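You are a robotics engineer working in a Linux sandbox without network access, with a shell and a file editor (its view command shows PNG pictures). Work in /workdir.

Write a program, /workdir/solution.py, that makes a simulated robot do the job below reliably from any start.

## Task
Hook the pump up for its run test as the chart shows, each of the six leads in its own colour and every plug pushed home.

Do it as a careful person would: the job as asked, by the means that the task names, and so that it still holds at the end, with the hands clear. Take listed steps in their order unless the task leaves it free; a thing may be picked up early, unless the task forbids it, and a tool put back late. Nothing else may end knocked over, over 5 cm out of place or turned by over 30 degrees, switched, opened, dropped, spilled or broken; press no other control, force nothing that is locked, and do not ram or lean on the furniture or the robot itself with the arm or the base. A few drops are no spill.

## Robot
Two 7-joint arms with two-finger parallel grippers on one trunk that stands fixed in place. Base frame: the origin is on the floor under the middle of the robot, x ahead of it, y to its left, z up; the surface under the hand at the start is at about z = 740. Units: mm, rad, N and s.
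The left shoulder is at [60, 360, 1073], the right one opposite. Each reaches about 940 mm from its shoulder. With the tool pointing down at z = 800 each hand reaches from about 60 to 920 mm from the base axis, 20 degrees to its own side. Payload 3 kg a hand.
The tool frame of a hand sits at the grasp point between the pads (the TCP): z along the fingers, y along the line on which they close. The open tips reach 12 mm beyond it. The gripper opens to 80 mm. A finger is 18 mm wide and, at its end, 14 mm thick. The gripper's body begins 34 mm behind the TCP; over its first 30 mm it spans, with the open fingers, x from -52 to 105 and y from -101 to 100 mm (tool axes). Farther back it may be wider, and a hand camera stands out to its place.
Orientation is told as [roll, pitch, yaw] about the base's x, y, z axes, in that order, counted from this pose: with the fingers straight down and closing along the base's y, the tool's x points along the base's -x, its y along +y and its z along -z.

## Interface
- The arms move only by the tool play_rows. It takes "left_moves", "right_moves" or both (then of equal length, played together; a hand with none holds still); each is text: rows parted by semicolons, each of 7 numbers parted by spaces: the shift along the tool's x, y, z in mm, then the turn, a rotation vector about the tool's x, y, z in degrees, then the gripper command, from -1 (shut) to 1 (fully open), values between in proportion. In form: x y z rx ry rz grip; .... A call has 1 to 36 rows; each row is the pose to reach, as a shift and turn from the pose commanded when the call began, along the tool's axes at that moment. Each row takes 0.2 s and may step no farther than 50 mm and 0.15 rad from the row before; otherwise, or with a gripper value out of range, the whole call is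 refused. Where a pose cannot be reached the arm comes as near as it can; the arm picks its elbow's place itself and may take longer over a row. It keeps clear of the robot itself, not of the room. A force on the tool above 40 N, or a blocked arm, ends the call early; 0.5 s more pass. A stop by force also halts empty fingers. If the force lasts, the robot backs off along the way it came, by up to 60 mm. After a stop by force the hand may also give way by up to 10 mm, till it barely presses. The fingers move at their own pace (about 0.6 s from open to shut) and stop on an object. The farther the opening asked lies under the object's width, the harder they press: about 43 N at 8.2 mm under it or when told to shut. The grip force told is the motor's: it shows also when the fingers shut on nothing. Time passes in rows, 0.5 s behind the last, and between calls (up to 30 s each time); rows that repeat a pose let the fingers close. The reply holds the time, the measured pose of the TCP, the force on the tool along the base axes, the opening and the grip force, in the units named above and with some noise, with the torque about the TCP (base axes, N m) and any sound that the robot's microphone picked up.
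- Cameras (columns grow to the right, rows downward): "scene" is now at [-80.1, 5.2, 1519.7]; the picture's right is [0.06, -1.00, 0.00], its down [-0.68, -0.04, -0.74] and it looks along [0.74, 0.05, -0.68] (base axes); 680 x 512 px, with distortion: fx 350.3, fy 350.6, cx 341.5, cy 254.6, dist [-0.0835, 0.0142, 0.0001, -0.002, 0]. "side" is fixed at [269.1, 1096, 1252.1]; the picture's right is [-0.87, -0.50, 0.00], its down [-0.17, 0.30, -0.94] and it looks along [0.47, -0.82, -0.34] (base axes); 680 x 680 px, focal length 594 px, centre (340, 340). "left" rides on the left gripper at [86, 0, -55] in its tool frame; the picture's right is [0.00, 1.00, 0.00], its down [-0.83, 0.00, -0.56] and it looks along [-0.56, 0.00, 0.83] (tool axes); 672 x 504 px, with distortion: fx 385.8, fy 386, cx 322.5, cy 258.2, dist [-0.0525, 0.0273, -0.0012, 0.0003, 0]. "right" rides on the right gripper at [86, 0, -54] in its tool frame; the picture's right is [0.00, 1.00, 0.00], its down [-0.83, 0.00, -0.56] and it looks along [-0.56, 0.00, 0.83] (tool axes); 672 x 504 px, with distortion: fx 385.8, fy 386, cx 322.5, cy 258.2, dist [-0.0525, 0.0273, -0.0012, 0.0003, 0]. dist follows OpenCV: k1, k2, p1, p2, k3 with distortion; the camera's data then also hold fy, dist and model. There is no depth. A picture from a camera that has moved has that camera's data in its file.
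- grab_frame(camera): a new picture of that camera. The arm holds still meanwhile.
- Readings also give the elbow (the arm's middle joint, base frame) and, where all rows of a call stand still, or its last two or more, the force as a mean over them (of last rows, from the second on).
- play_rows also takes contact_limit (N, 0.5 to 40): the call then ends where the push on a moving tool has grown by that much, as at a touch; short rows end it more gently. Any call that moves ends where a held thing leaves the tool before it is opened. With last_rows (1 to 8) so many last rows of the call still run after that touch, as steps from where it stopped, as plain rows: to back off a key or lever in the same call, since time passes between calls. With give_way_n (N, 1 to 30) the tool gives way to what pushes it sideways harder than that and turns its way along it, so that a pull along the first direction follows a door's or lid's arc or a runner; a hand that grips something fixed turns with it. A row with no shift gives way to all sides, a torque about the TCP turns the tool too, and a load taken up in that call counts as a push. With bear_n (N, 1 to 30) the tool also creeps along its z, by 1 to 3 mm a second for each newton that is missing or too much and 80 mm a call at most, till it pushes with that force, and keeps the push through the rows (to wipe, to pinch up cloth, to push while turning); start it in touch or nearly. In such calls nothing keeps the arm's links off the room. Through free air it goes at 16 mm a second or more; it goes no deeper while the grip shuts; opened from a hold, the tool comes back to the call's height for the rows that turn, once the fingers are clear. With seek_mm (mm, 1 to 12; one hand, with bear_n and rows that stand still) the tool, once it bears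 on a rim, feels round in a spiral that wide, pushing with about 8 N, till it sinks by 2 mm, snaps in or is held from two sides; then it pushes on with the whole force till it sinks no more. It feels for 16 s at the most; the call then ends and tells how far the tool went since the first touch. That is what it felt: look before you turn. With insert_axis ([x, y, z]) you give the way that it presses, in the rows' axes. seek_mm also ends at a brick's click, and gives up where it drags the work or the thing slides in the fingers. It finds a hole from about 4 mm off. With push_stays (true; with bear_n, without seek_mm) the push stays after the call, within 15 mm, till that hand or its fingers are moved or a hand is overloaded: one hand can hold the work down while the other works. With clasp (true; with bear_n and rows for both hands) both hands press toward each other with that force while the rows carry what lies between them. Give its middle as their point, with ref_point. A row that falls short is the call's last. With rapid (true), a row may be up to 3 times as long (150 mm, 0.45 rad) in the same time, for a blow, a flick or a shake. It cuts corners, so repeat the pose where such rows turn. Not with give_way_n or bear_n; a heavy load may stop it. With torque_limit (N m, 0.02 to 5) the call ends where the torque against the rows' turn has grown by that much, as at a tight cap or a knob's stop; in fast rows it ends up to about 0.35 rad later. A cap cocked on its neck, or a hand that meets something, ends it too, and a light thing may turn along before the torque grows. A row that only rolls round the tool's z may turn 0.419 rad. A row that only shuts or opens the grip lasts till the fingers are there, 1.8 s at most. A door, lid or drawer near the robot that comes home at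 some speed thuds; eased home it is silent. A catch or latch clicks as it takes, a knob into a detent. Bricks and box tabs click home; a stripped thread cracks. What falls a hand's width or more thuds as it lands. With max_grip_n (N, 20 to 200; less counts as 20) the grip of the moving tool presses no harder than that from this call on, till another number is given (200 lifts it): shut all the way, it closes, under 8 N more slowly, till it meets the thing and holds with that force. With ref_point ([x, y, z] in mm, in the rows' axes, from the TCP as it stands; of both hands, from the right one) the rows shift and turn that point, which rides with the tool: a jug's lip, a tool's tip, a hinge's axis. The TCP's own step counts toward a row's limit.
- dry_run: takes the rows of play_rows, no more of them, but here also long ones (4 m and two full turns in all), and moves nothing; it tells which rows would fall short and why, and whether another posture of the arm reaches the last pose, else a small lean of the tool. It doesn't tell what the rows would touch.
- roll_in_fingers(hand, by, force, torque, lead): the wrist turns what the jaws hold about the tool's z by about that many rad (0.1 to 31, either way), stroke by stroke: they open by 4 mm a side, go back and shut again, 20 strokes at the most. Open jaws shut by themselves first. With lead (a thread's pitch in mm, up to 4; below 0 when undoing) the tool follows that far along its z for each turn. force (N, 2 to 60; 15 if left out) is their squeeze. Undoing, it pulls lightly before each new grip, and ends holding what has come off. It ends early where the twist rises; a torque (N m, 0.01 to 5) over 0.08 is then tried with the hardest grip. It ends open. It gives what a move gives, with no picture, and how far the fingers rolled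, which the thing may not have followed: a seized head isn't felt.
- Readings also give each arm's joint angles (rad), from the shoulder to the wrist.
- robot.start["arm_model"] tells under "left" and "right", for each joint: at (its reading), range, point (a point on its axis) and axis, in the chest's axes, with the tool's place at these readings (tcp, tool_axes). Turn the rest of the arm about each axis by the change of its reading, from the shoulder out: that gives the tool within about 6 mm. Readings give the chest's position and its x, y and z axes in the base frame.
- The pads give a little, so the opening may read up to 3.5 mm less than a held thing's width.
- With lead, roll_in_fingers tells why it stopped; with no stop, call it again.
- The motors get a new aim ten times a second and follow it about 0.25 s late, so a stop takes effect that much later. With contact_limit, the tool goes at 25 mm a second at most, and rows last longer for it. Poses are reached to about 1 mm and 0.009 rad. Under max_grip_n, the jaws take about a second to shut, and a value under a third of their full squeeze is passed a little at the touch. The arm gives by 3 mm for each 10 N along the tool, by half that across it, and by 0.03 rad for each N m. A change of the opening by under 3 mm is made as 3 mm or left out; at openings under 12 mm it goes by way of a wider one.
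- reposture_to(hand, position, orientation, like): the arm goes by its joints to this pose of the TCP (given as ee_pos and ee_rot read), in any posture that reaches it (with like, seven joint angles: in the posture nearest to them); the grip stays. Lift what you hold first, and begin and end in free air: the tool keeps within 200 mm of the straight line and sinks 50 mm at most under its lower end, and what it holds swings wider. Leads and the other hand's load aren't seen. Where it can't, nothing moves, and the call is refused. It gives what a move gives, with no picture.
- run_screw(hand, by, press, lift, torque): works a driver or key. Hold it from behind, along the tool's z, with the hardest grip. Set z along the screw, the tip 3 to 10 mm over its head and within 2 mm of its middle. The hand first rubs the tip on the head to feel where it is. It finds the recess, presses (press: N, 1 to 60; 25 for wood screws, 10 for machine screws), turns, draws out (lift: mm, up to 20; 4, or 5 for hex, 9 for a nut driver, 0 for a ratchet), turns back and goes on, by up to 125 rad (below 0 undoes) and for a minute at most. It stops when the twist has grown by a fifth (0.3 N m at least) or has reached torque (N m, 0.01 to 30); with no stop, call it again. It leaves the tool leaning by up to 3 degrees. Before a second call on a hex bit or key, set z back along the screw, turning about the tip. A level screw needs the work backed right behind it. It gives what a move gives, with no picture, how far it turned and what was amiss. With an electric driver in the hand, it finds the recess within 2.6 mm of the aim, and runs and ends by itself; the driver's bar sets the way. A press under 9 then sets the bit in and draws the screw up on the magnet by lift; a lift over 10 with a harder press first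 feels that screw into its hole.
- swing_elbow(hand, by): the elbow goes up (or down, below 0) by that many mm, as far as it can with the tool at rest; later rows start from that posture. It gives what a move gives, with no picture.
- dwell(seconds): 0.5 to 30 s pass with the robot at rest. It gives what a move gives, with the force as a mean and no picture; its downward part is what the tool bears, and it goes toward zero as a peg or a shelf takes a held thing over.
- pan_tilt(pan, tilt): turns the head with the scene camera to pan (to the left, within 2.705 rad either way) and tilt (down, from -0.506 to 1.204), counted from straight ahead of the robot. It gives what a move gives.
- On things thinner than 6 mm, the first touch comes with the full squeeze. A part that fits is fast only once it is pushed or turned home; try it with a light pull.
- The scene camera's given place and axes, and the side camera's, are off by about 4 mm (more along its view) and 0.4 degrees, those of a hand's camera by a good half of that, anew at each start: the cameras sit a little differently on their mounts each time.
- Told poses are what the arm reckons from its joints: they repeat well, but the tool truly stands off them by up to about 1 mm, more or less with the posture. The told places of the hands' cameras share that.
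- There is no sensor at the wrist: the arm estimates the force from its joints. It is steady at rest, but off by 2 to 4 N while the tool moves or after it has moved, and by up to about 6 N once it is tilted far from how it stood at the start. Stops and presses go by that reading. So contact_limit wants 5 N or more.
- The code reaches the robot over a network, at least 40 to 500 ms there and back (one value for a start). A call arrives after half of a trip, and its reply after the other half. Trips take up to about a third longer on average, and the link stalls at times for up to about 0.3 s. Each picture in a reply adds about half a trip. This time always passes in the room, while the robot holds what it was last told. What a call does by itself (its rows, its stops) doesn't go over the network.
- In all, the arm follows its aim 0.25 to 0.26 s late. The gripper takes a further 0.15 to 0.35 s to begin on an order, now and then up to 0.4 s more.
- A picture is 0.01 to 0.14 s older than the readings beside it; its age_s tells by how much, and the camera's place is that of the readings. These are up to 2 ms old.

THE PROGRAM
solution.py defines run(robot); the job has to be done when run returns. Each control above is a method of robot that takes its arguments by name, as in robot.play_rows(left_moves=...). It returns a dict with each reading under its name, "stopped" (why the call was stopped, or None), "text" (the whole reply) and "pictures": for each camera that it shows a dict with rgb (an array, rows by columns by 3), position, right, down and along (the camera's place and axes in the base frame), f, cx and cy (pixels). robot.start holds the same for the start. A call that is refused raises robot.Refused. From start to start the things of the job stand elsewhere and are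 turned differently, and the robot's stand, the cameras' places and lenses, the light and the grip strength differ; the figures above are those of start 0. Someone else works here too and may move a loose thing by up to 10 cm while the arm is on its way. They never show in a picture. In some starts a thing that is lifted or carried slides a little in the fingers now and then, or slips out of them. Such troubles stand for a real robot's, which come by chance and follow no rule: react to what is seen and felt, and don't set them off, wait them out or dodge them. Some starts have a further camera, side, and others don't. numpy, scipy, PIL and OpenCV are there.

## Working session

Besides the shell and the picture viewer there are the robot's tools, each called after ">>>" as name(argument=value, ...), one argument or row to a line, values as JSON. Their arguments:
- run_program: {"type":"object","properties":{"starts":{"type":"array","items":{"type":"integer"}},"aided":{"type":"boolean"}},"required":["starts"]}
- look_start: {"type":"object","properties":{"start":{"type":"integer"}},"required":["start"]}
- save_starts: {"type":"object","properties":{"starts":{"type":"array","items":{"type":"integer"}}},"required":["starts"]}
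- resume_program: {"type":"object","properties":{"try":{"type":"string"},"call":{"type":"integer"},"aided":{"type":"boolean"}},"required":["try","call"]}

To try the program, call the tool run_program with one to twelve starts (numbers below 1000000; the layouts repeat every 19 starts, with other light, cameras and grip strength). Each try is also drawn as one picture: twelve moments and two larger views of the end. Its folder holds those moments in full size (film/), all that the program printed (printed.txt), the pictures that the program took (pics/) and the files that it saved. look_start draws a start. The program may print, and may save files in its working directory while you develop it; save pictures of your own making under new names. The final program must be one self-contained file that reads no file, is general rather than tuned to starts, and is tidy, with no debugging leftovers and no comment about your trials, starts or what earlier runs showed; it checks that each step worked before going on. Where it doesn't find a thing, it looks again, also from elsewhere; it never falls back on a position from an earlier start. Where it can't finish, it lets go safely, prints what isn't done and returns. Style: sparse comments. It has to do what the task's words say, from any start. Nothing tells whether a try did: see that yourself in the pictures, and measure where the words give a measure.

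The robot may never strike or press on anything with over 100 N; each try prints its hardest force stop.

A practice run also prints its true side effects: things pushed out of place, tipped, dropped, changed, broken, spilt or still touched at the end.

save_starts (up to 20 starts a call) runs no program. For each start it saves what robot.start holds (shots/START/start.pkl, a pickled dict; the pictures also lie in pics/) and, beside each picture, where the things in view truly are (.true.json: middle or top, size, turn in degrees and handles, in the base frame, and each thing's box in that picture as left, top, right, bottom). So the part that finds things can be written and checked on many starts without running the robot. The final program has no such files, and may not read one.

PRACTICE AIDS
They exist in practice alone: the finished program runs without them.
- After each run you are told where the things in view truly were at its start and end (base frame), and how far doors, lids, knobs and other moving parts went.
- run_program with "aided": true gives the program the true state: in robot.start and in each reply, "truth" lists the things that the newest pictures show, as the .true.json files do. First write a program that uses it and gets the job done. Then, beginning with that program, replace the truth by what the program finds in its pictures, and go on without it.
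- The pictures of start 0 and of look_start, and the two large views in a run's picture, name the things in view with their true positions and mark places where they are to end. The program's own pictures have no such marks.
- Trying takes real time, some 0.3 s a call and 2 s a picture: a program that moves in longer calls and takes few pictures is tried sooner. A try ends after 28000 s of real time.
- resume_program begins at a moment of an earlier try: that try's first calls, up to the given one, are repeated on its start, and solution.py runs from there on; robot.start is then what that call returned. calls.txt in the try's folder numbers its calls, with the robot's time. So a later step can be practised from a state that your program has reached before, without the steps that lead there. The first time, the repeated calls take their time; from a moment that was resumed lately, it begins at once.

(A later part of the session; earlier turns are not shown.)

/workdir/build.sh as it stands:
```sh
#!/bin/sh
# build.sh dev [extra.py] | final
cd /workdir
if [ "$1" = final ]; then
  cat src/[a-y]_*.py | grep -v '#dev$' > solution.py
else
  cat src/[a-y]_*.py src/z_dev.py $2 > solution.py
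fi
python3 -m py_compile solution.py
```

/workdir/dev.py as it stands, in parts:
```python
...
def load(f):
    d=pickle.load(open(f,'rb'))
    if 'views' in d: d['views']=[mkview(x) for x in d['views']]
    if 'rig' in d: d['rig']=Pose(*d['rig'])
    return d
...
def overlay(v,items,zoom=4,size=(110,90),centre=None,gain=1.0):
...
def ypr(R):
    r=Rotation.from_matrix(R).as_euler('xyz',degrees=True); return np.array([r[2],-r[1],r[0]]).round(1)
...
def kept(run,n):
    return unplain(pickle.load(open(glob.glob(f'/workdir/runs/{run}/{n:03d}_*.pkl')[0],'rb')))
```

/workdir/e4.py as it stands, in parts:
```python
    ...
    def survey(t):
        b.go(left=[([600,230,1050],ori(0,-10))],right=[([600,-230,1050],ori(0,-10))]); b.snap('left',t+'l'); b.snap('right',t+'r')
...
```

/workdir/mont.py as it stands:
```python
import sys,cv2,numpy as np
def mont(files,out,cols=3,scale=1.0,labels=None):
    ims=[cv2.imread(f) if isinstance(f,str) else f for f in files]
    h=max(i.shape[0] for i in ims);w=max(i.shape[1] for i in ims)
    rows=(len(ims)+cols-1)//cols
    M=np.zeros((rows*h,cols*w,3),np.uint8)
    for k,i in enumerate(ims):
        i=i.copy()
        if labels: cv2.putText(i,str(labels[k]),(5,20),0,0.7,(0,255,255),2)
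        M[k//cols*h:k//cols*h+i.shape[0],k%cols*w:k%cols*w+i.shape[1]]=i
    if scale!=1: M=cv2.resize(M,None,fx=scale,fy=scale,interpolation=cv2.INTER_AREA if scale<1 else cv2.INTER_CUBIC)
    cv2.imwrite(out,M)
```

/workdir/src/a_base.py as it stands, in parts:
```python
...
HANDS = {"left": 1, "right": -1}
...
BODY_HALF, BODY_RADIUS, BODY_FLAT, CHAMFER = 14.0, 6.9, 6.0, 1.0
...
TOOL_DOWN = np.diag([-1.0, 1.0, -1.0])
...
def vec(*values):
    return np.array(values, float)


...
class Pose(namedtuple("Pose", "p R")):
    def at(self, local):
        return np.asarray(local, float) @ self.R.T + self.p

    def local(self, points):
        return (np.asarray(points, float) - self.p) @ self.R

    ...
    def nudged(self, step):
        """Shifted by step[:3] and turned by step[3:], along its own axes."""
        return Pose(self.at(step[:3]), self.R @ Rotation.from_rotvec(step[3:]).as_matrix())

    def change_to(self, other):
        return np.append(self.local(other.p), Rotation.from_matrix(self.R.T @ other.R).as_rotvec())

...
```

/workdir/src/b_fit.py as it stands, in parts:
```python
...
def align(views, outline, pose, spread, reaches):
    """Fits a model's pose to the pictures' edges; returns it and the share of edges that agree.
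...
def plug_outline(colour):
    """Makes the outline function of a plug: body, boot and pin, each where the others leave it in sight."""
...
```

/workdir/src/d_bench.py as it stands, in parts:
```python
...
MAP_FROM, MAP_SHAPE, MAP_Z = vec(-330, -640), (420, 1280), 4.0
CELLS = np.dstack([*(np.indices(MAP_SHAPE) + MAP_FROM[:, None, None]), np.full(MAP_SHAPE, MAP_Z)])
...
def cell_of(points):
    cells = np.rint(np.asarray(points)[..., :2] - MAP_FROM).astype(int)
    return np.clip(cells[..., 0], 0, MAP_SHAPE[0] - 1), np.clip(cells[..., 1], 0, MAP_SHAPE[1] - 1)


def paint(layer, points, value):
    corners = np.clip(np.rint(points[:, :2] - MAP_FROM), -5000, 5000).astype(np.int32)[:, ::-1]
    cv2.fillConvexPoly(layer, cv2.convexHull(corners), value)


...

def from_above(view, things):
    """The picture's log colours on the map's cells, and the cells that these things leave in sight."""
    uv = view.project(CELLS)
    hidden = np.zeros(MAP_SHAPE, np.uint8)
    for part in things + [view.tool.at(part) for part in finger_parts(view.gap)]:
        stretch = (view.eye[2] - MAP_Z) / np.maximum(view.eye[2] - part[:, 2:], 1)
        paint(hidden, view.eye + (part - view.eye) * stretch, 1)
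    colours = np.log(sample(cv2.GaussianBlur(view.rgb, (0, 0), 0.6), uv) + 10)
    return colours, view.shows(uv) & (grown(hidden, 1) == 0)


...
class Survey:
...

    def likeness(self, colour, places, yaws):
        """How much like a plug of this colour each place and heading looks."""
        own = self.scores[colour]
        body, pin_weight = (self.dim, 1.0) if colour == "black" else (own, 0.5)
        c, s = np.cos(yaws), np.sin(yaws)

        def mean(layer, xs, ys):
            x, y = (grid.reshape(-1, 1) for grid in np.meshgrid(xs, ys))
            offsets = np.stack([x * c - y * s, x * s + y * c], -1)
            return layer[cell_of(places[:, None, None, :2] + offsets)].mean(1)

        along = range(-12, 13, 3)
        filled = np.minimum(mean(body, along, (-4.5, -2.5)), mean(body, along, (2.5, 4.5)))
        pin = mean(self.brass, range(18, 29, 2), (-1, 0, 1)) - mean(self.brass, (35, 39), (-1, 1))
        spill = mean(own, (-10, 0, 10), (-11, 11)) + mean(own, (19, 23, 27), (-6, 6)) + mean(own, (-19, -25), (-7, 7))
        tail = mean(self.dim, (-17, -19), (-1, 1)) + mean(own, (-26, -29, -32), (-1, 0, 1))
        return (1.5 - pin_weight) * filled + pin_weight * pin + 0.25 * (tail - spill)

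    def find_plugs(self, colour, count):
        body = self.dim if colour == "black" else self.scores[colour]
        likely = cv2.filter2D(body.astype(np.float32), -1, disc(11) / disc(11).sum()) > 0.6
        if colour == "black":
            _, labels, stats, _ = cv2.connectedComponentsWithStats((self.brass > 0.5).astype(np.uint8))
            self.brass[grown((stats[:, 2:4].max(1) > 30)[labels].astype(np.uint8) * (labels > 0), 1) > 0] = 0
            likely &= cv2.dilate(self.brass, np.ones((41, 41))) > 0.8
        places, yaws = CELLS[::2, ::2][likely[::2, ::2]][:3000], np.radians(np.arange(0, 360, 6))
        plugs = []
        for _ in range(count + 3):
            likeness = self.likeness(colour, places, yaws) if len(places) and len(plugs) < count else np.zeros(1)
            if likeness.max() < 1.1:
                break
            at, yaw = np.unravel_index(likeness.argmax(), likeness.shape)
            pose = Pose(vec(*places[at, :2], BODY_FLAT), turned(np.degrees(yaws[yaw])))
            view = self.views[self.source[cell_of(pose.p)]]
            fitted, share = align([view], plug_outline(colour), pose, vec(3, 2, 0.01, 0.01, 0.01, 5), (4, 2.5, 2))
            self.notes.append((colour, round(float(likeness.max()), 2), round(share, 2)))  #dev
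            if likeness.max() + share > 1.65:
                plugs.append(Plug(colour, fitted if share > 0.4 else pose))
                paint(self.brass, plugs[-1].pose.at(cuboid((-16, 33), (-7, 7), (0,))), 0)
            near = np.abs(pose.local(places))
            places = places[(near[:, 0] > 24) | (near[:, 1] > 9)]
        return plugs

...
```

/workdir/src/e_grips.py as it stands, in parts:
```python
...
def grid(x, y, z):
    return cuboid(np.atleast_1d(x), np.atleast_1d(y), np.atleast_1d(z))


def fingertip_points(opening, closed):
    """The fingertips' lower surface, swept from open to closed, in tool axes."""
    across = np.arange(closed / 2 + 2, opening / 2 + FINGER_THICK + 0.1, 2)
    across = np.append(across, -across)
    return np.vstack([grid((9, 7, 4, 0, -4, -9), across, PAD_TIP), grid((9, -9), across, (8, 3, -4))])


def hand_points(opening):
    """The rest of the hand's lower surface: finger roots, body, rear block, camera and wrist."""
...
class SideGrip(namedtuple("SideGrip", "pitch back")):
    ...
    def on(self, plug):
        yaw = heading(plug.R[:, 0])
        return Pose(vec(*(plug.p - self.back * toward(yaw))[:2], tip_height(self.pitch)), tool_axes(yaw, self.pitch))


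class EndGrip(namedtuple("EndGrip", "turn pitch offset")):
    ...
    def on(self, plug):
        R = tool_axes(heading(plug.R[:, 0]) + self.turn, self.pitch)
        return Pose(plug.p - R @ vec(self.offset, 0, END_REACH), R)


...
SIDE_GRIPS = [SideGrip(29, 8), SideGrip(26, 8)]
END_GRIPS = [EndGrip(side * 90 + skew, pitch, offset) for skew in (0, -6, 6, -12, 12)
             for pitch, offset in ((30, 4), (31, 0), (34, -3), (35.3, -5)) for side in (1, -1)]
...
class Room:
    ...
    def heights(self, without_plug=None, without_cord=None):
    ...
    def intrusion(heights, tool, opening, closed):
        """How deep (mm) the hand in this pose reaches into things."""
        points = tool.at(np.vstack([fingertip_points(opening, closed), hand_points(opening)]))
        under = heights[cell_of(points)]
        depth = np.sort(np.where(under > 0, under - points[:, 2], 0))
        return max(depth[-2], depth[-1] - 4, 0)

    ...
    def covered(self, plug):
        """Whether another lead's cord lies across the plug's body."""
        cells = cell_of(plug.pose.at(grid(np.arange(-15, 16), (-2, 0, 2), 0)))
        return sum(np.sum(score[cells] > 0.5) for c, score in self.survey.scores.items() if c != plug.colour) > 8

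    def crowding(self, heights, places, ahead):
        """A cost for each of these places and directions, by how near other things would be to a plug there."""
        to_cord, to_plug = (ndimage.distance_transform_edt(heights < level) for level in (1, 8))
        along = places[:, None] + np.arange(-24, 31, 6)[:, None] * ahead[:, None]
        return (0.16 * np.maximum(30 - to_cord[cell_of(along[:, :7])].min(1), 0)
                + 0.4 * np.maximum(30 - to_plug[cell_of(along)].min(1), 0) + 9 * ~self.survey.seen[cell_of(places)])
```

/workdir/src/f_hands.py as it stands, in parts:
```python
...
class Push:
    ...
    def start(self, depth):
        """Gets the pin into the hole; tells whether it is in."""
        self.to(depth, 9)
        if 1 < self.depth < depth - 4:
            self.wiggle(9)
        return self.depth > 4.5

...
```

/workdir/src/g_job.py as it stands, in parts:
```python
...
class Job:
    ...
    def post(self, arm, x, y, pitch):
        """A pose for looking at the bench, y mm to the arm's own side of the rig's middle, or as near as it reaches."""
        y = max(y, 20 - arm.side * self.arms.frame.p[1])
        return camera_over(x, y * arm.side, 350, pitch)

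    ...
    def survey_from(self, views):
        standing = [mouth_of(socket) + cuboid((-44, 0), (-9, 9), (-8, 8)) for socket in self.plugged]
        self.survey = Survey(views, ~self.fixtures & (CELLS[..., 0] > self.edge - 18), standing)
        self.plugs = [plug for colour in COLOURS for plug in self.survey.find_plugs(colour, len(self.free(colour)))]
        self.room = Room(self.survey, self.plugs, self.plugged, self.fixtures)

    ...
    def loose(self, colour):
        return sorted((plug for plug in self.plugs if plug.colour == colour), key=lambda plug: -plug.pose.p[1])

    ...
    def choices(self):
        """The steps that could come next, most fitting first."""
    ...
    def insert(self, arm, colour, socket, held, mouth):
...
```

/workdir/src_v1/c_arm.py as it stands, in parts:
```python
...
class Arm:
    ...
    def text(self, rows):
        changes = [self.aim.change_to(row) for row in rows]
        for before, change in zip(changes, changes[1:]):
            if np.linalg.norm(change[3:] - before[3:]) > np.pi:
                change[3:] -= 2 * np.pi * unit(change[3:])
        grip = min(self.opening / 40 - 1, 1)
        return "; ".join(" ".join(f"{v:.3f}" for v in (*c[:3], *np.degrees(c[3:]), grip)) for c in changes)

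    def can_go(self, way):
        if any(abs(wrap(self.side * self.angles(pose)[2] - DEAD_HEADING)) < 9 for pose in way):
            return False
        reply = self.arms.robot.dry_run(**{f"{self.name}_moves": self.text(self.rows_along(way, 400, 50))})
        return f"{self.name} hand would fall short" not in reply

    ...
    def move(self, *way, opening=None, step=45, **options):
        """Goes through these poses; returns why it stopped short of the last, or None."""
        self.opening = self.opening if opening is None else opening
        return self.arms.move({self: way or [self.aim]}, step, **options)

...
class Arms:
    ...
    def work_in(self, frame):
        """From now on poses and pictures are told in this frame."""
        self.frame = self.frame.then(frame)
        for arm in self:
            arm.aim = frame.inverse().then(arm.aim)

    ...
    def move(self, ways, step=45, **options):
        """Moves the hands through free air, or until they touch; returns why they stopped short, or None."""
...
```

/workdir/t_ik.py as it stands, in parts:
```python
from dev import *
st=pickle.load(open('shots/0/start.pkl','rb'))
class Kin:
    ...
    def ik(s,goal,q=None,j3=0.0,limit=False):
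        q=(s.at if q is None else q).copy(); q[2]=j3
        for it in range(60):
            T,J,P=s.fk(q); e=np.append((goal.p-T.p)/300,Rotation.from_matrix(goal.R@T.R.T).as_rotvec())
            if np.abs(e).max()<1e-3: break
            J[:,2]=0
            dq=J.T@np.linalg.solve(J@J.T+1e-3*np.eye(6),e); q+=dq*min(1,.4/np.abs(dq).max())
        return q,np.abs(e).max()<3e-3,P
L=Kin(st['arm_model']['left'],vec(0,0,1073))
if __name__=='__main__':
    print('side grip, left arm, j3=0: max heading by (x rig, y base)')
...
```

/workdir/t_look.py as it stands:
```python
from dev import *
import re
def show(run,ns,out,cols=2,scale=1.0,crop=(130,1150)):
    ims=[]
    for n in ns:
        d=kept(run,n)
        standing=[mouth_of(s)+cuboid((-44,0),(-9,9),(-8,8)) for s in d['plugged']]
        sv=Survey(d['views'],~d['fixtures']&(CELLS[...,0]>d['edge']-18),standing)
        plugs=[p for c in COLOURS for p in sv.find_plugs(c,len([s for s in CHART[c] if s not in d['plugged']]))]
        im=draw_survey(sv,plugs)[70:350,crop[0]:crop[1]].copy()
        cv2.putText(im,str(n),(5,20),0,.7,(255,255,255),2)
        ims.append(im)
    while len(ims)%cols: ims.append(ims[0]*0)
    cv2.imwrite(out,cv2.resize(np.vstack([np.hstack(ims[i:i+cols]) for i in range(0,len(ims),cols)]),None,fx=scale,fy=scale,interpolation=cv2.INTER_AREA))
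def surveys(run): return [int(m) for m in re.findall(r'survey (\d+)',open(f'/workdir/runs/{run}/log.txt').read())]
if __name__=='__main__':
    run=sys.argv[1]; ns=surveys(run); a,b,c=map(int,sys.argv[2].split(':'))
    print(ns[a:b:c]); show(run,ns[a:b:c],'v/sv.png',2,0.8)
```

```bash
cd /workdir
cat > t_fake.py <<'E'
from dev import *
import dev, time, re
from t_ik import Kin
class Stop(Exception): pass
class Fake:
    class Refused(Exception): pass
    def __init__(s,shift):
        s.start=pickle.load(open('shots/0/start.pkl','rb')); s.r=dict(s.start); s.r['stopped']=None; s.r['text']=''
        s.kin={h:Kin(s.start['arm_model'][h],vec(0,0,1073)) for h in HANDS}; s.dry=0
    def pose(s,h):
        return Pose(vec(*s.r[h+'_ee_pos']),Rotation.from_euler('xyz',s.r[h+'_ee_rot']).as_matrix()@TOOL_DOWN)
    def rows(s,h,text):
        P=s.pose(h); out=[]
        for r in text.split(';'):
            v=np.array(r.split(),float); out.append(P.nudged(np.append(v[:3],np.radians(v[3:6]))))
        return out
    def play_rows(s,**kw):
        for h in HANDS:
            if h+'_moves' in kw:
                rows=s.rows(h,kw[h+'_moves']); assert len(rows)<=36
                last=s.pose(h)
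                for r in rows:
                    c=last.change_to(r); assert np.linalg.norm(c[:3])<50.01 and np.linalg.norm(c[3:])<.1501,c; last=r
                s.r[h+'_ee_pos']=last.p.tolist(); s.r[h+'_ee_rot']=Rotation.from_matrix(last.R@TOOL_DOWN).as_euler('xyz').tolist()
        return dict(s.r)
    def dry_run(s,**kw):
        s.dry+=1
        for h in HANDS:
            if h+'_moves' in kw:
                q=None
                for r in s.rows(h,kw[h+'_moves']):
                    q,ok,_=s.kin[h].ik(r,q)
                    if not ok: return {h+' hand would fall short':1}
        return {}
    def grab_frame(s,**kw): raise Stop()
def fmt(x):
    if isinstance(x,Pose): return f'{x.p.round().tolist()}{ypr(x.R)[:2].tolist()}'
    if isinstance(x,np.ndarray): return str(x.round().tolist())
    if isinstance(x,(float,np.floating)): return f'{x:.2f}'
    return str(x)
def job_at(run,n):
    d=kept(run,n); shift=float(re.search(r'\] rig \[[^,]*, ([-\d.]*)',open(f'runs/{run}/log.txt').read()).group(1))
    j=Job(Fake(shift)); j.arms.work_in(Pose(vec(785,shift,740),np.eye(3)))
    j.edge,j.fixtures,j.plugged=d['edge'],d['fixtures'],d['plugged']
    j.posts={a:j.post(a,-190,235,-15) for a in j.arms}
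    j.arms.move({a:[p] for a,p in j.posts.items()})
    j.survey_from(d['views']); return j
if __name__=='__main__':
    dev.note=lambda *a: print('   ',*map(fmt,a)) if 'park' not in a[0] else None
    run,n=sys.argv[1],int(sys.argv[2]); t=time.time()
    j=job_at(run,n); print('survey',time.time()-t); t=time.time()
    ch=j.choices(); print('choices',time.time()-t)
    for r,a,c,p in ch[:int(sys.argv[3])]:
        t=time.time(); j.arms.robot.dry=0
        j.arms.move({a:[p] for a,p in j.posts.items()})
        print(f'{r:.1f}',a.__name__,c,p and fmt(p.pose))
        try: res=a(c,p)
        except Stop: res='began'
        print('    ->',res,f'{time.time()-t:.1f}s dry',j.arms.robot.dry)
E
python3 t_fake.py 009_start4 2 14; python3 t_look.py 009_start4 0:1:1
```

```text
survey 1.077561616897583
choices 0.2827286720275879
0.0 pull_out yellow None
    PULL yellow right pinch [-230.0, -47.0, 12.0][-62.4, -0.0] tail 172.00 traced 440 to [-208.0, -208.0, 6.0] 4.84 [-245.0, 28.0, 4.0]
    -> began 0.1s dry 1
1.5 relay white [-51.0, -107.0, 6.0][-99.0, 0.0]
    RELAY white right [-51.0, -107.0, 6.0][-99.0, 0.0] to [-168.0, -96.0, 6.0][-84.0, -0.0] EndGrip(turn=90, pitch=30, offset=4)
    -> began 0.1s dry 1
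1.5 relay blue [-55.0, 373.0, 6.0][88.8, -0.0]
    RELAY blue left [-55.0, 373.0, 6.0][88.8, -0.0] to [-120.0, 372.0, 6.0][84.0, -0.0] EndGrip(turn=-90, pitch=30, offset=4)
    -> began 0.5s dry 1
1.5 relay red [-48.0, 158.0, 6.0][95.0, 0.0]
    RELAY red left [-48.0, 158.0, 6.0][95.0, 0.0] to [-120.0, 204.0, 6.0][84.0, -0.0] EndGrip(turn=-90, pitch=30, offset=4)
    -> began 0.5s dry 1
1.5 relay blue [-62.0, -176.0, 6.0][-86.7, 0.0]
    RELAY blue right [-62.0, -176.0, 6.0][-86.7, 0.0] to [-162.0, -144.0, 6.0][-84.0, -0.0] EndGrip(turn=90, pitch=30, offset=4)
    -> began 0.3s dry 1
1.8 relay red [-16.0, -393.0, 6.0][-86.5, -0.0]
    RELAY red right [-16.0, -393.0, 6.0][-86.5, -0.0] to [-162.0, -348.0, 6.0][-84.0, -0.0] EndGrip(turn=90, pitch=30, offset=4)
    -> began 0.4s dry 1
5.5 pull_out white [-51.0, -107.0, 6.0][-99.0, 0.0]
    PULL white left pinch [-69.0, 78.0, 14.0][141.3, -20.0] tail 187.00 traced 501 to [-192.0, 160.0, 6.0] 5.39 [-51.0, -107.0, 6.0]
    -> began 0.3s dry 1
5.5 pull_out blue [-55.0, 373.0, 6.0][88.8, -0.0]
    -> False 0.4s dry 0
5.5 pull_out red [-48.0, 158.0, 6.0][95.0, 0.0]
    PULL red right pinch [-22.0, -319.0, 14.0][-114.6, -20.0] tail 477.00 traced 504 to [-216.0, -464.0, 6.0] 16.20 [-48.0, 158.0, 6.0]
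    -> began 0.5s dry 1
5.5 pull_out blue [-62.0, -176.0, 6.0][-86.7, 0.0]
    -> False 0.4s dry 0
5.8 pull_out red [-16.0, -393.0, 6.0][-86.5, -0.0]
    PULL red right pinch [-20.0, -349.0, 12.0][98.8, -0.0] tail 42.00 traced 503 to [-208.0, -304.0, 6.0] 2.33 [-16.0, -393.0, 6.0]
    -> began 0.1s dry 1
9.0 plug_in black [-98.0, -315.0, 6.0][-69.9, 0.0]
    PLUG IN black pump Z2 right [-98.0, -315.0, 6.0][-69.9, 0.0] SideGrip(pitch=29, back=8) 
    -> began 0.0s dry 1
9.8 plug_in black [-162.0, 231.0, 6.0][93.6, 0.0]
    PLUG IN black tester COM left [-162.0, 231.0, 6.0][93.6, 0.0] SideGrip(pitch=33, back=11) 
    -> began 0.1s dry 1
12.1 plug_in white [-88.0, 438.0, 6.0][92.6, -0.0]
    PLUG IN white capacitor C2 left [-88.0, 438.0, 6.0][92.6, -0.0] SideGrip(pitch=29, back=8) 
    -> began 0.1s dry 1
[2]
```

View /workdir/v/sv.png

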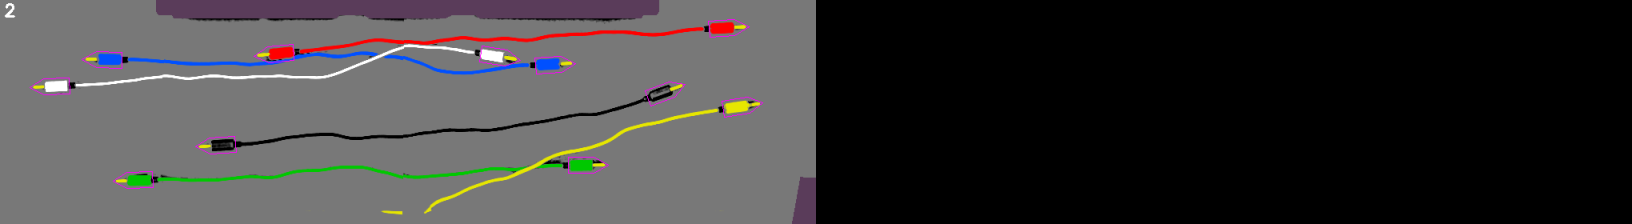

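```bash
cd /workdir; for r in 009_start18 009_start5 009_start0; do echo == $r; python3 t_fake.py $r 2 7 | cut -c1-170; done
```

```text
== 009_start18
survey 0.8614747524261475
choices 0.2634928226470947
1.3 relay blue [-74.0, -281.0, 6.0][-95.0, -0.0]
    RELAY blue right [-74.0, -281.0, 6.0][-95.0, -0.0] to [-118.0, -264.0, 6.0][-84.0, -0.0] EndGrip(turn=90, pitch=30, offset=4)
    -> began 0.6s dry 1
1.3 relay red [-66.0, -364.0, 6.0][-95.8, -0.0]
    RELAY red right [-66.0, -364.0, 6.0][-95.8, -0.0] to [-148.0, -276.0, 6.0][-84.0, -0.0] EndGrip(turn=90, pitch=30, offset=4)
    -> began 0.4s dry 1
1.4 relay white [-63.0, 421.0, 6.0][84.0, -0.0]
    -> False 0.0s dry 0
1.8 relay blue [-19.0, 267.0, 6.0][84.1, -0.0]
    RELAY blue right [-19.0, 267.0, 6.0][84.1, -0.0] to [-124.0, 264.0, 6.0][84.0, -0.0] EndGrip(turn=-90, pitch=31, offset=0)
    -> began 0.4s dry 1
1.9 relay red [-8.0, 183.0, 6.0][83.5, -0.0]
    RELAY red right [-8.0, 183.0, 6.0][83.5, -0.0] to [-124.0, 264.0, 6.0][84.0, -0.0] EndGrip(turn=-90, pitch=35.3, offset=-5)
    -> began 0.4s dry 1
5.3 pull_out blue [-74.0, -281.0, 6.0][-95.0, -0.0]
    -> False 0.4s dry 0
5.3 pull_out red [-66.0, -364.0, 6.0][-95.8, -0.0]
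    PULL red right pinch [-60.0, -322.0, 12.0][88.8, -0.0] tail 42.00 traced 505 to [-150.0, -288.0, 6.0] 1.16 [-66.0, -364.0, 6.0]
    -> began 0.1s dry 1
== 009_start5
survey 0.7667183876037598
choices 0.25653719902038574
1.1 relay black [-101.0, 297.0, 6.0][97.5, -0.0]
    RELAY black left [-101.0, 297.0, 6.0][97.5, -0.0] to [-167.0, 240.0, 6.0][84.0, -0.0] EndGrip(turn=-90, pitch=30, offset=4)
    -> began 0.5s dry 1
1.3 relay white [-74.0, -260.0, 6.0][-91.7, -0.0]
    RELAY white right [-74.0, -260.0, 6.0][-91.7, -0.0] to [-119.0, -300.0, 6.0][-84.0, -0.0] EndGrip(turn=90, pitch=30, offset=4)
    -> began 0.3s dry 1
1.7 relay white [-35.0, 293.0, 6.0][90.0, -0.0]
    RELAY white left [-35.0, 293.0, 6.0][90.0, -0.0] to [-167.0, 240.0, 6.0][84.0, -0.0] EndGrip(turn=-90, pitch=30, offset=4)
    -> began 0.5s dry 1
1.7 relay black [-47.0, -249.0, 6.0][-96.9, -0.0]
    RELAY black right [-47.0, -249.0, 6.0][-96.9, -0.0] to [-119.0, -300.0, 6.0][-84.0, -0.0] EndGrip(turn=90, pitch=30, offset=4)
    -> began 0.3s dry 1
1.9 relay blue [-25.0, -121.0, 6.0][-86.3, 0.0]
    RELAY blue right [-25.0, -121.0, 6.0][-86.3, 0.0] to [-155.0, -84.0, 6.0][-84.0, -0.0] EndGrip(turn=90, pitch=30, offset=4)
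    -> began 0.3s dry 1
2.0 relay red [-17.0, -353.0, 6.0][-89.7, 0.0]
    RELAY red right [-17.0, -353.0, 6.0][-89.7, 0.0] to [-119.0, -312.0, 6.0][-84.0, -0.0] EndGrip(turn=90, pitch=30, offset=4)
    -> began 0.3s dry 1
2.0 relay blue [-25.0, 431.0, 6.0][89.7, -0.0]
    -> False 0.0s dry 0
== 009_start0
survey 0.7962837219238281
choices 0.2708628177642822
1.3 relay red [-72.0, -346.0, 6.0][-94.5, -0.0]
    RELAY red right [-72.0, -346.0, 6.0][-94.5, -0.0] to [-216.0, -216.0, 6.0][-84.0, -0.0] EndGrip(turn=90, pitch=30, offset=4)
    -> began 0.6s dry 2
1.6 relay blue [-54.0, 323.0, 6.0][90.9, -0.0]
    RELAY blue left [-54.0, 323.0, 6.0][90.9, -0.0] to [-198.0, 324.0, 6.0][84.0, -0.0] EndGrip(turn=-90, pitch=30, offset=4)
    -> began 0.4s dry 2
1.7 relay red [-31.0, 204.0, 6.0][88.5, 0.0]
    RELAY red left [-31.0, 204.0, 6.0][88.5, 0.0] to [-186.0, 168.0, 6.0][84.0, -0.0] EndGrip(turn=-90, pitch=30, offset=4)
    -> began 0.4s dry 1
1.9 relay white [-36.0, 394.0, 6.0][82.3, 0.0]
    RELAY white left [-36.0, 394.0, 6.0][82.3, 0.0] to [-126.0, 372.0, 6.0][84.0, -0.0] EndGrip(turn=-90, pitch=30, offset=4)
    -> began 0.1s dry 1
1.9 relay blue [-15.0, -227.0, 6.0][-86.6, 0.0]
    RELAY blue right [-15.0, -227.0, 6.0][-86.6, 0.0] to [-216.0, -204.0, 6.0][-84.0, -0.0] EndGrip(turn=90, pitch=34, offset=-3)
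    -> began 0.4s dry 1
5.3 pull_out red [-72.0, -346.0, 6.0][-94.5, -0.0]
    PULL red right pinch [-68.0, -303.0, 14.0][-90.2, -22.0] tail 42.00 traced 505 to [-152.0, -288.0, 6.0] 1.36 [-72.0, -346.0, 6.0]
    -> began 0.1s dry 1
5.6 pull_out blue [-54.0, 323.0, 6.0][90.9, -0.0]
    -> False 0.5s dry 0
```

```bash
cd /workdir; cat > /tmp/t1.py <<'E'
import sys; sys.path.insert(0,'/workdir')
from t_fake import *
for run,col in (('009_start18','white'),('009_start5','blue')):
    j=job_at(run,2); p=j.loose(col)[0]; H=j.room.heights(p)
    fx=CELLS[j.fixtures]; print(run,fmt(p.pose),'fixture',fx.min(0),fx.max(0),'covered',j.room.covered(p))
    for g in SIDE_GRIPS+END_GRIPS[:8]:
        pts=g.on(p.pose).at(np.vstack([fingertip_points(g.opening,g.closed),hand_points(g.opening)]))
        u=H[cell_of(pts)]; d=np.where(u>0,u-pts[:,2],0); k=d.argmax()
        print(g,round(j.room.intrusion(H,g.on(p.pose),g.opening,g.closed),1),pts[k].round(),u[k],g.on(p.pose).local(pts[k]).round())
E
python3 /tmp/t1.py; ls shots/5/pics; cat shots/5/pics/*scene.true.json | python3 -c "
import json,sys
for t in json.load(sys.stdin): print({k:v for k,v in t.items() if k not in('box',)}) if 'plug' not in t['name'] else None" | cut -c1-260
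```

```text
000_left.json
000_left.png
000_left.true.json
000_right.json
000_right.png
000_right.true.json
000_scene.json
000_scene.png
000_scene.true.json
000_side.json
000_side.png
000_side.true.jsonTraceback (most recent call last):
  File "/tmp/t1.py", line 5, in <module>
    fx=CELLS[j.fixtures]; print(run,fmt(p.pose),'fixture',fx.min(0),fx.max(0),'covered',j.room.covered(p))
                                                          ~~~~~~^^^
    return umr_minimum(a, axis, None, out, keepdims, initial, where)
ValueError: zero-size array to reduction operation minimum which has no identity
Traceback (most recent call last):
  File "<string>", line 3, in <module>
    for t in json.load(sys.stdin): print({k:v for k,v in t.items() if k not in('box',)}) if 'plug' not in t['name'] else None
                                                                                                          ~^^^^^^^^
TypeError: string indices must be integers, not 'str'
```

```bash
cd /workdir; sed -i "s/fx=CELLS\[j.fixtures\]; print(run,fmt(p.pose),'fixture',fx.min(0),fx.max(0),/fx=CELLS[j.fixtures]; print(run,fmt(p.pose),'fixture',len(fx) and (fx.min(0),fx.max(0)),/" /tmp/t1.py; python3 /tmp/t1.py | cut -c1-150
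```

```text
009_start18 [-63.0, 421.0, 6.0][84.0, -0.0] fixture 0 covered True
SideGrip(pitch=29, back=8) 0.0 [-74. 413.  -0.] 0.0 [ 9. 10. 12.]
SideGrip(pitch=26, back=8) 0.0 [-74. 412.  -0.] 0.0 [ 9. 10. 12.]
EndGrip(turn=90, pitch=30, offset=4) 0.0 [-59. 405.   6.] 0.0 [ 9. 16. 12.]
EndGrip(turn=-90, pitch=30, offset=4) 0.0 [-67. 438.   6.] 0.0 [ 9. 16. 12.]
EndGrip(turn=90, pitch=31, offset=0) 0.0 [-55. 405.   4.] 0.0 [ 9. 16. 12.]
EndGrip(turn=-90, pitch=31, offset=0) 0.0 [-71. 438.   4.] 0.0 [ 9. 16. 12.]
EndGrip(turn=90, pitch=34, offset=-3) 0.0 [-53. 404.   2.] 0.0 [ 9. 16. 12.]
EndGrip(turn=-90, pitch=34, offset=-3) 0.0 [-73. 439.   2.] 0.0 [ 9. 16. 12.]
EndGrip(turn=90, pitch=35.3, offset=-5) 0.0 [-51. 404.   1.] 0.0 [ 9. 16. 12.]
EndGrip(turn=-90, pitch=35.3, offset=-5) 0.0 [-74. 439.   1.] 0.0 [ 9. 16. 12.]
009_start5 [-25.0, 431.0, 6.0][89.7, -0.0] fixture 0 covered True
SideGrip(pitch=29, back=8) 30.3 [ 16. 287. 111.] 145.0 [  73.  -42. -150.]
SideGrip(pitch=26, back=8) 23.4 [ 16. 292. 118.] 145.0 [  73.  -42. -150.]
EndGrip(turn=90, pitch=30, offset=4) 0.0 [-19. 415.   6.] 0.0 [ 9. 16. 12.]
EndGrip(turn=-90, pitch=30, offset=4) 0.0 [-31. 447.   6.] 0.0 [ 9. 16. 12.]
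EndGrip(turn=90, pitch=31, offset=0) 0.0 [-16. 415.   4.] 0.0 [ 9. 16. 12.]
EndGrip(turn=-90, pitch=31, offset=0) 0.0 [-34. 448.   4.] 0.0 [ 9. 16. 12.]
EndGrip(turn=90, pitch=34, offset=-3) 0.0 [-13. 415.   2.] 0.0 [ 9. 16. 12.]
EndGrip(turn=-90, pitch=34, offset=-3) 0.0 [-37. 448.   2.] 0.0 [ 9. 16. 12.]
EndGrip(turn=90, pitch=35.3, offset=-5) 0.0 [-12. 415.   1.] 0.0 [ 9. 16. 12.]
EndGrip(turn=-90, pitch=35.3, offset=-5) 0.0 [-38. 448.   1.] 0.0 [ 9. 16. 12.]
```

```bash
cd /workdir; cat > /tmp/t2.py <<'E'
import sys; sys.path.insert(0,'/workdir')
from t_fake import *
from t_look import surveys
ims=[];tot=0
for run in ('009_start18','009_start5','009_start0','009_start4'):
  for n in surveys(run)[::2]:
    j=job_at(run,n)
    for p in j.plugs:
        tot+=1
        if j.room.covered(p):
            cells=cell_of(p.pose.at(grid(np.arange(-15,16),(-2,0,2),0)))
            v=j.survey.views[j.survey.source[cell_of(p.pose.p)]]
            im=overlay(v,[(p.pose,plug_outline(p.colour))],zoom=2,size=(90,64))
            s=' '.join(f'{c[:3]}{np.sum(sc[cells]>.5)}' for c,sc in j.survey.scores.items() if c!=p.colour and np.sum(sc[cells]>.5))
            cv2.putText(im,f'{run[9:]}:{n} {p.colour[:3]} '+s,(2,12),0,.4,(255,255,255),1); ims.append(im)
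print(len(ims),tot)
ims=ims[:64]
while len(ims)%8: ims.append(ims[0]*0)
cv2.imwrite('v/a.png',np.vstack([np.hstack(ims[i:i+8]) for i in range(0,len(ims),8)]))
E
python3 /tmp/t2.py
```

```text
54 612
```

View /workdir/v/a.png

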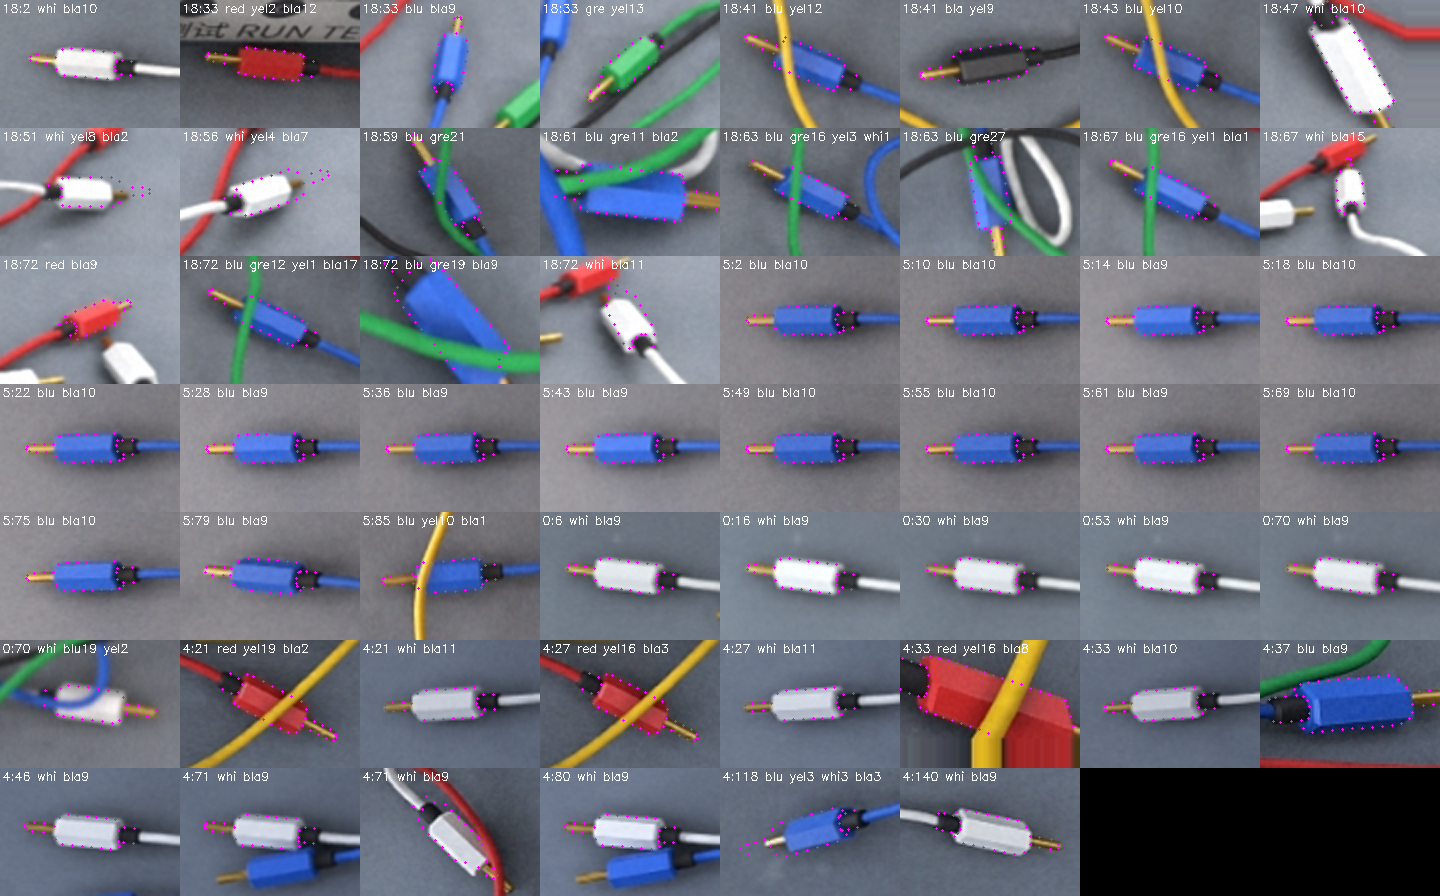

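```bash
cd /workdir; python3 - <<'E'
import re
p='src/e_grips.py'; s=open(p).read()
old=s[s.index('        cells = cell_of(plug.pose.at(grid(np.arange(-15, 16), (-2, 0, 2), 0)))'):s.index('    def crowding')]
new='''        top = plug.pose.at(grid(np.arange(-12, 13), (-2, 0, 2), BODY_FLAT / 2))
        cells = cell_of(seen_behind(self.survey.view_of(plug.pose.p), top))
        return any(np.sum(score[cells] > 0.5) > 6 for c, score in self.survey.scores.items() if c != plug.colour)

'''
s=s.replace(old,new); open(p,'w').write(s)
p='src/d_bench.py'; s=open(p).read()
s=s.replace('''def from_above(view, things):''','''def seen_behind(view, points):
    """Where on the map this picture shows points that stand above it."""
    return view.eye + (points - view.eye) * (view.eye[2] - MAP_Z) / np.maximum(view.eye[2] - points[:, 2:], 1)


def from_above(view, things):''')
s=s.replace('''        stretch = (view.eye[2] - MAP_Z) / np.maximum(view.eye[2] - part[:, 2:], 1)
        paint(hidden, view.eye + (part - view.eye) * stretch, 1)
''','''        paint(hidden, seen_behind(view, part), 1)
''')
s=s.replace('''            view = self.views[self.source[cell_of(pose.p)]]
            fitted, share = align([view], plug_outline(colour), pose, vec(3, 2, 0.01, 0.01, 0.01, 5), (4, 2.5, 2))
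''','''            spread = vec(3, 2, 0.01, 0.01, 0.01, 5)
            fitted, share = align([self.view_of(pose.p)], plug_outline(colour), pose, spread, (4, 2.5, 2))
''')
s=s.replace('''    def likeness(self''','''    def view_of(self, place):
        return self.views[self.source[cell_of(place)]]

    def likeness(self''')
open(p,'w').write(s)
E
python3 /tmp/t2.py
```

```text
17 612
```

View /workdir/v/a.png

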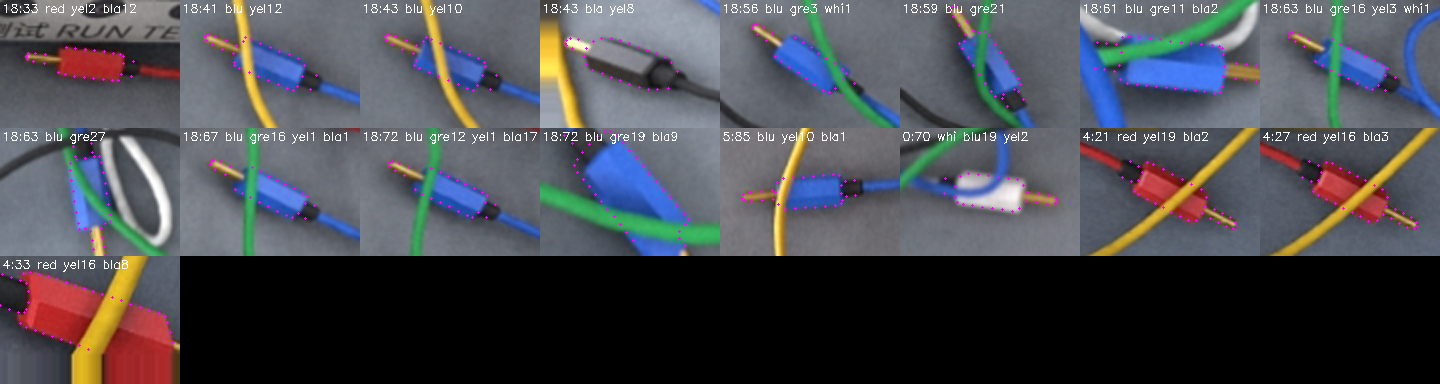

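```bash
cd /workdir; python3 - <<'E'
p='src/e_grips.py'; s=open(p).read()
s=s.replace('''        return any(np.sum(score[cells] > 0.5) > 6 for c, score in self.survey.scores.items() if c != plug.colour)
''','''        shown = {colour: score[cells] > 0.5 for colour, score in self.survey.scores.items()}
        return any(np.sum(there & ~shown[plug.colour]) > 6 for there in shown.values())
''')
open(p,'w').write(s)
E
python3 /tmp/t2.py; python3 t_fake.py 009_start5 2 8 | cut -c1-170 | tail -8; ./build.sh dev
```

```text
17 612
    RELAY red right [-17.0, -353.0, 6.0][-89.7, 0.0] to [-119.0, -312.0, 6.0][-84.0, -0.0] EndGrip(turn=90, pitch=30, offset=4)
    -> began 0.3s dry 1
2.0 relay blue [-25.0, 431.0, 6.0][89.7, -0.0]
    RELAY blue left [-25.0, 431.0, 6.0][89.7, -0.0] to [-161.0, 396.0, 6.0][84.0, -0.0] EndGrip(turn=-90, pitch=30, offset=4)
    -> began 0.3s dry 1
2.2 relay red [-8.0, 201.0, 6.0][88.4, 0.0]
    RELAY red left [-8.0, 201.0, 6.0][88.4, 0.0] to [-161.0, 180.0, 6.0][84.0, -0.0] EndGrip(turn=-96, pitch=35.3, offset=-5)
    -> began 0.3s dry 1
```

>>> run_program(
  starts=[0,4,5,18],
)

```text
start 0: the program ran to its end; ended at 670 s after 354 calls; force stops 0; side effects: none; picture: runs/012_start0/film.png
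truly, at the start (base frame, mm): red test lead middle [734.0, -70.0, 744.0]; red test plug middle [754.0, 209.0, 746.0], turned -1.0 degrees; red test plug middle [714.0, -348.0, 746.0], turned 175.0 degrees; blue test lead middle [750.0, 48.0, 743.0]; blue test plug middle [731.0, 326.0, 746.0], turned 2.0 degrees; blue test plug middle [771.0, -230.0, 746.0], turned -177.0 degrees; green test lead middle [619.0, 114.0, 743.0]; green test plug middle [620.0, 394.0, 746.0], turned 0.0 degrees; green test plug middle [619.0, -165.0, 746.0], turned 180.0 degrees; yellow test lead middle [588.0, -33.0, 743.0]; yellow test plug middle [572.0, 246.0, 746.0], turned 3.0 degrees; yellow test plug middle [604.0, -312.0, 746.0], turned -177.0 degrees; white test lead middle [712.0, 120.0, 743.0]; white test plug middle [749.0, 397.0, 746.0], turned -7.0 degrees; white test plug middle [674.0, -156.0, 746.0], turned 172.0 degrees; black test lead middle [677.0, 24.0, 744.0]
truly, at the end (base frame, mm): red test lead middle [692.0, -7.0, 763.0]; red test plug middle [774.0, 190.0, 782.0], turned -89.0 degrees; red test plug middle [773.0, -114.0, 782.0], turned -90.0 degrees; blue test lead middle [670.0, 12.0, 757.0]; blue test plug middle [774.0, 152.0, 782.0], turned -90.0 degrees; blue test plug middle [775.0, -152.0, 782.0], turned -89.0 degrees; green test lead middle [684.0, -50.0, 764.0]; green test plug middle [774.0, 114.0, 782.0], turned -90.0 degrees; green test plug middle [775.0, -266.0, 782.0], turned -90.0 degrees; yellow test lead middle [684.0, 97.0, 758.0]; yellow test plug middle [774.0, 266.0, 782.0], turned -89.0 degrees; yellow test plug middle [774.0, 19.0, 782.0], turned -90.0 degrees; white test lead middle [668.0, 11.0, 760.0]; white test plug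 middle [774.0, -19.0, 782.0], turned -90.0 degrees; white test plug middle [654.0, -138.0, 747.0], turned -36.0 degrees; black test lead middle [704.0, 1.0, 758.0]
Trying anew: a hand fell short of its aim
Not done: white plug in pump Z1

start 4: the program ran to its end; ended at 1265 s after 770 calls; force stops 1, the hardest at 42 N; side effects: none; picture: runs/012_start4/film.png
truly, at the start (base frame, mm): red test lead middle [757.0, -118.0, 743.0]; red test plug middle [737.0, 161.0, 746.0], turned 6.0 degrees; red test plug middle [770.0, -397.0, 746.0], turned -177.0 degrees; blue test lead middle [727.0, 97.0, 743.0]; blue test plug middle [730.0, 375.0, 746.0], turned -1.0 degrees; blue test plug middle [724.0, -181.0, 746.0], turned -177.0 degrees; green test lead middle [589.0, 57.0, 743.0]; green test plug middle [579.0, 335.0, 746.0], turned 2.0 degrees; green test plug middle [599.0, -222.0, 746.0], turned -179.0 degrees; yellow test lead middle [594.0, -158.0, 733.0]; yellow test plug middle [526.0, 7.0, 607.0], turned 14.0 degrees; yellow test plug middle [672.0, -415.0, 746.0], turned -171.0 degrees; white test lead middle [718.0, 162.0, 744.0]; white test plug middle [697.0, 440.0, 746.0], turned 3.0 degrees; white test plug middle [734.0, -112.0, 746.0], turned 171.0 degrees; black test lead middle [645.0, -46.0, 743.0]
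truly, at the end (base frame, mm): red test lead middle [689.0, -1.0, 760.0]; red test plug middle [773.0, 190.0, 782.0], turned 89.0 degrees; red test plug middle [774.0, -114.0, 782.0], turned -90.0 degrees; blue test lead middle [684.0, 10.0, 758.0]; blue test plug middle [774.0, 152.0, 782.0], turned -90.0 degrees; blue test plug middle [774.0, -152.0, 782.0], turned -88.0 degrees; green test lead middle [672.0, -71.0, 761.0]; green test plug middle [774.0, 114.0, 782.0], turned -90.0 degrees; green test plug middle [775.0, -266.0, 782.0], turned -90.0 degrees; yellow test lead middle [729.0, 146.0, 777.0]; yellow test plug middle [774.0, 19.0, 782.0], turned 90.0 degrees; yellow test plug middle [774.0, 266.0, 782.0], turned 90.0 degrees; white test lead middle [681.0, -67.0, 763.0]; white test plug middle [774.0, -19.0, 782.0], turned -90.0 degrees; white test plug middle [774.0, -190.0, 782.0], turned 90.0 degrees; black test lead middle [706.0, -4.0, 760.0]
Trying anew: the fingers didn't close on the plug
Trying anew: the plug sat badly in the fingers
Not done: black plug in pump Z2

start 5: the program ran to its end; ended at 923 s after 526 calls; force stops 2, the hardest at 53 N; side effects: none; picture: runs/012_start5/film.png
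truly, at the start (base frame, mm): red test lead middle [769.0, -76.0, 744.0]; red test plug middle [778.0, 203.0, 747.0], turned -1.0 degrees; red test plug middle [767.0, -356.0, 746.0], turned 180.0 degrees; blue test lead middle [761.0, 153.0, 744.0]; blue test plug middle [762.0, 432.0, 746.0], turned 0.0 degrees; blue test plug middle [760.0, -125.0, 746.0], turned -176.0 degrees; green test lead middle [594.0, 24.0, 743.0]; green test plug middle [577.0, 303.0, 746.0], turned 6.0 degrees; green test plug middle [610.0, -255.0, 746.0], turned -177.0 degrees; yellow test lead middle [581.0, -80.0, 743.0]; yellow test plug middle [564.0, 199.0, 746.0], turned 9.0 degrees; yellow test plug middle [588.0, -359.0, 746.0], turned -179.0 degrees; white test lead middle [735.0, 15.0, 744.0]; white test plug middle [751.0, 294.0, 746.0], turned 1.0 degrees; white test plug middle [711.0, -263.0, 746.0], turned 178.0 degrees; black test lead middle [721.0, 23.0, 743.0]
truly, at the end (base frame, mm): red test lead middle [690.0, -12.0, 756.0]; red test plug middle [774.0, 190.0, 782.0], turned -90.0 degrees; red test plug middle [774.0, -114.0, 782.0], turned -90.0 degrees; blue test lead middle [685.0, 15.0, 759.0]; blue test plug middle [774.0, 152.0, 782.0], turned -90.0 degrees; blue test plug middle [774.0, -152.0, 782.0], turned -89.0 degrees; green test lead middle [677.0, -80.0, 762.0]; green test plug middle [774.0, 114.0, 782.0], turned -90.0 degrees; green test plug middle [775.0, -266.0, 782.0], turned -90.0 degrees; yellow test lead middle [676.0, 86.0, 761.0]; yellow test plug middle [774.0, 266.0, 782.0], turned -90.0 degrees; yellow test plug middle [774.0, 19.0, 782.0], turned -90.0 degrees; white test lead middle [686.0, -30.0, 765.0]; white test plug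 middle [774.0, -19.0, 782.0], turned -90.0 degrees; white test plug middle [774.0, -190.0, 782.0], turned 90.0 degrees; black test lead middle [702.0, -2.0, 763.0]
Trying anew: the fingers didn't close on the plug
Trying anew: the plug sat badly in the fingers
All six leads are plugged home.

start 18: the program ran to its end; ended at 1043 s after 620 calls; force stops 2, the hardest at 63 N; side effects: none; picture: runs/012_start18/film.png
truly, at the start (base frame, mm): red test lead middle [747.0, -390.0, 743.0]; red test plug middle [776.0, -112.0, 746.0], turned -6.0 degrees; red test plug middle [718.0, -668.0, 746.0], turned 174.0 degrees; blue test lead middle [736.0, -307.0, 743.0]; blue test plug middle [764.0, -28.0, 746.0], turned -6.0 degrees; blue test plug middle [710.0, -585.0, 746.0], turned 174.0 degrees; green test lead middle [612.0, -212.0, 743.0]; green test plug middle [617.0, 67.0, 746.0], turned -1.0 degrees; green test plug middle [632.0, -488.0, 746.0], turned -164.0 degrees; yellow test lead middle [578.0, -313.0, 743.0]; yellow test plug middle [579.0, -34.0, 746.0], turned 0.0 degrees; yellow test plug middle [577.0, -593.0, 746.0], turned 180.0 degrees; white test lead middle [694.0, -152.0, 743.0]; white test plug middle [719.0, 127.0, 746.0], turned -5.0 degrees; white test plug middle [666.0, -430.0, 746.0], turned 175.0 degrees; black test lead middle [611.0, -392.0, 743.0]
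truly, at the end (base frame, mm): red test lead middle [658.0, -283.0, 760.0]; red test plug middle [774.0, -414.0, 782.0], turned 90.0 degrees; red test plug middle [774.0, -110.0, 782.0], turned 90.0 degrees; blue test lead middle [649.0, -308.0, 755.0]; blue test plug middle [774.0, -148.0, 782.0], turned -90.0 degrees; blue test plug middle [774.0, -452.0, 782.0], turned -90.0 degrees; green test lead middle [686.0, -346.0, 767.0]; green test plug middle [767.0, -186.0, 781.0], turned -90.0 degrees; green test plug middle [774.0, -566.0, 782.0], turned -90.0 degrees; yellow test lead middle [660.0, -189.0, 758.0]; yellow test plug middle [774.0, -34.0, 782.0], turned -90.0 degrees; yellow test plug middle [774.0, -281.0, 782.0], turned -90.0 degrees; white test lead middle [670.0, -330.0, 765.0]; white test plug middle [773.0, -319.0, 782.0], turned 89.0 degrees; white test plug middle [773.0, -490.0, 782.0], turned 91.0 degrees; black test lead middle [710.0, -304.0, 762.0]
Trying anew: the fingers didn't close on the plug
Trying anew: the fingers didn't close on the plug
Trying anew: the fingers didn't close on the plug
Trying anew: the plug isn't where it was seen
Trying anew: the plug is gone from its socket
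Trying anew: the cord didn't follow
Trying anew: the plug slipped out
Trying anew: the plug sat badly in the fingers
All six leads are plugged home.
```

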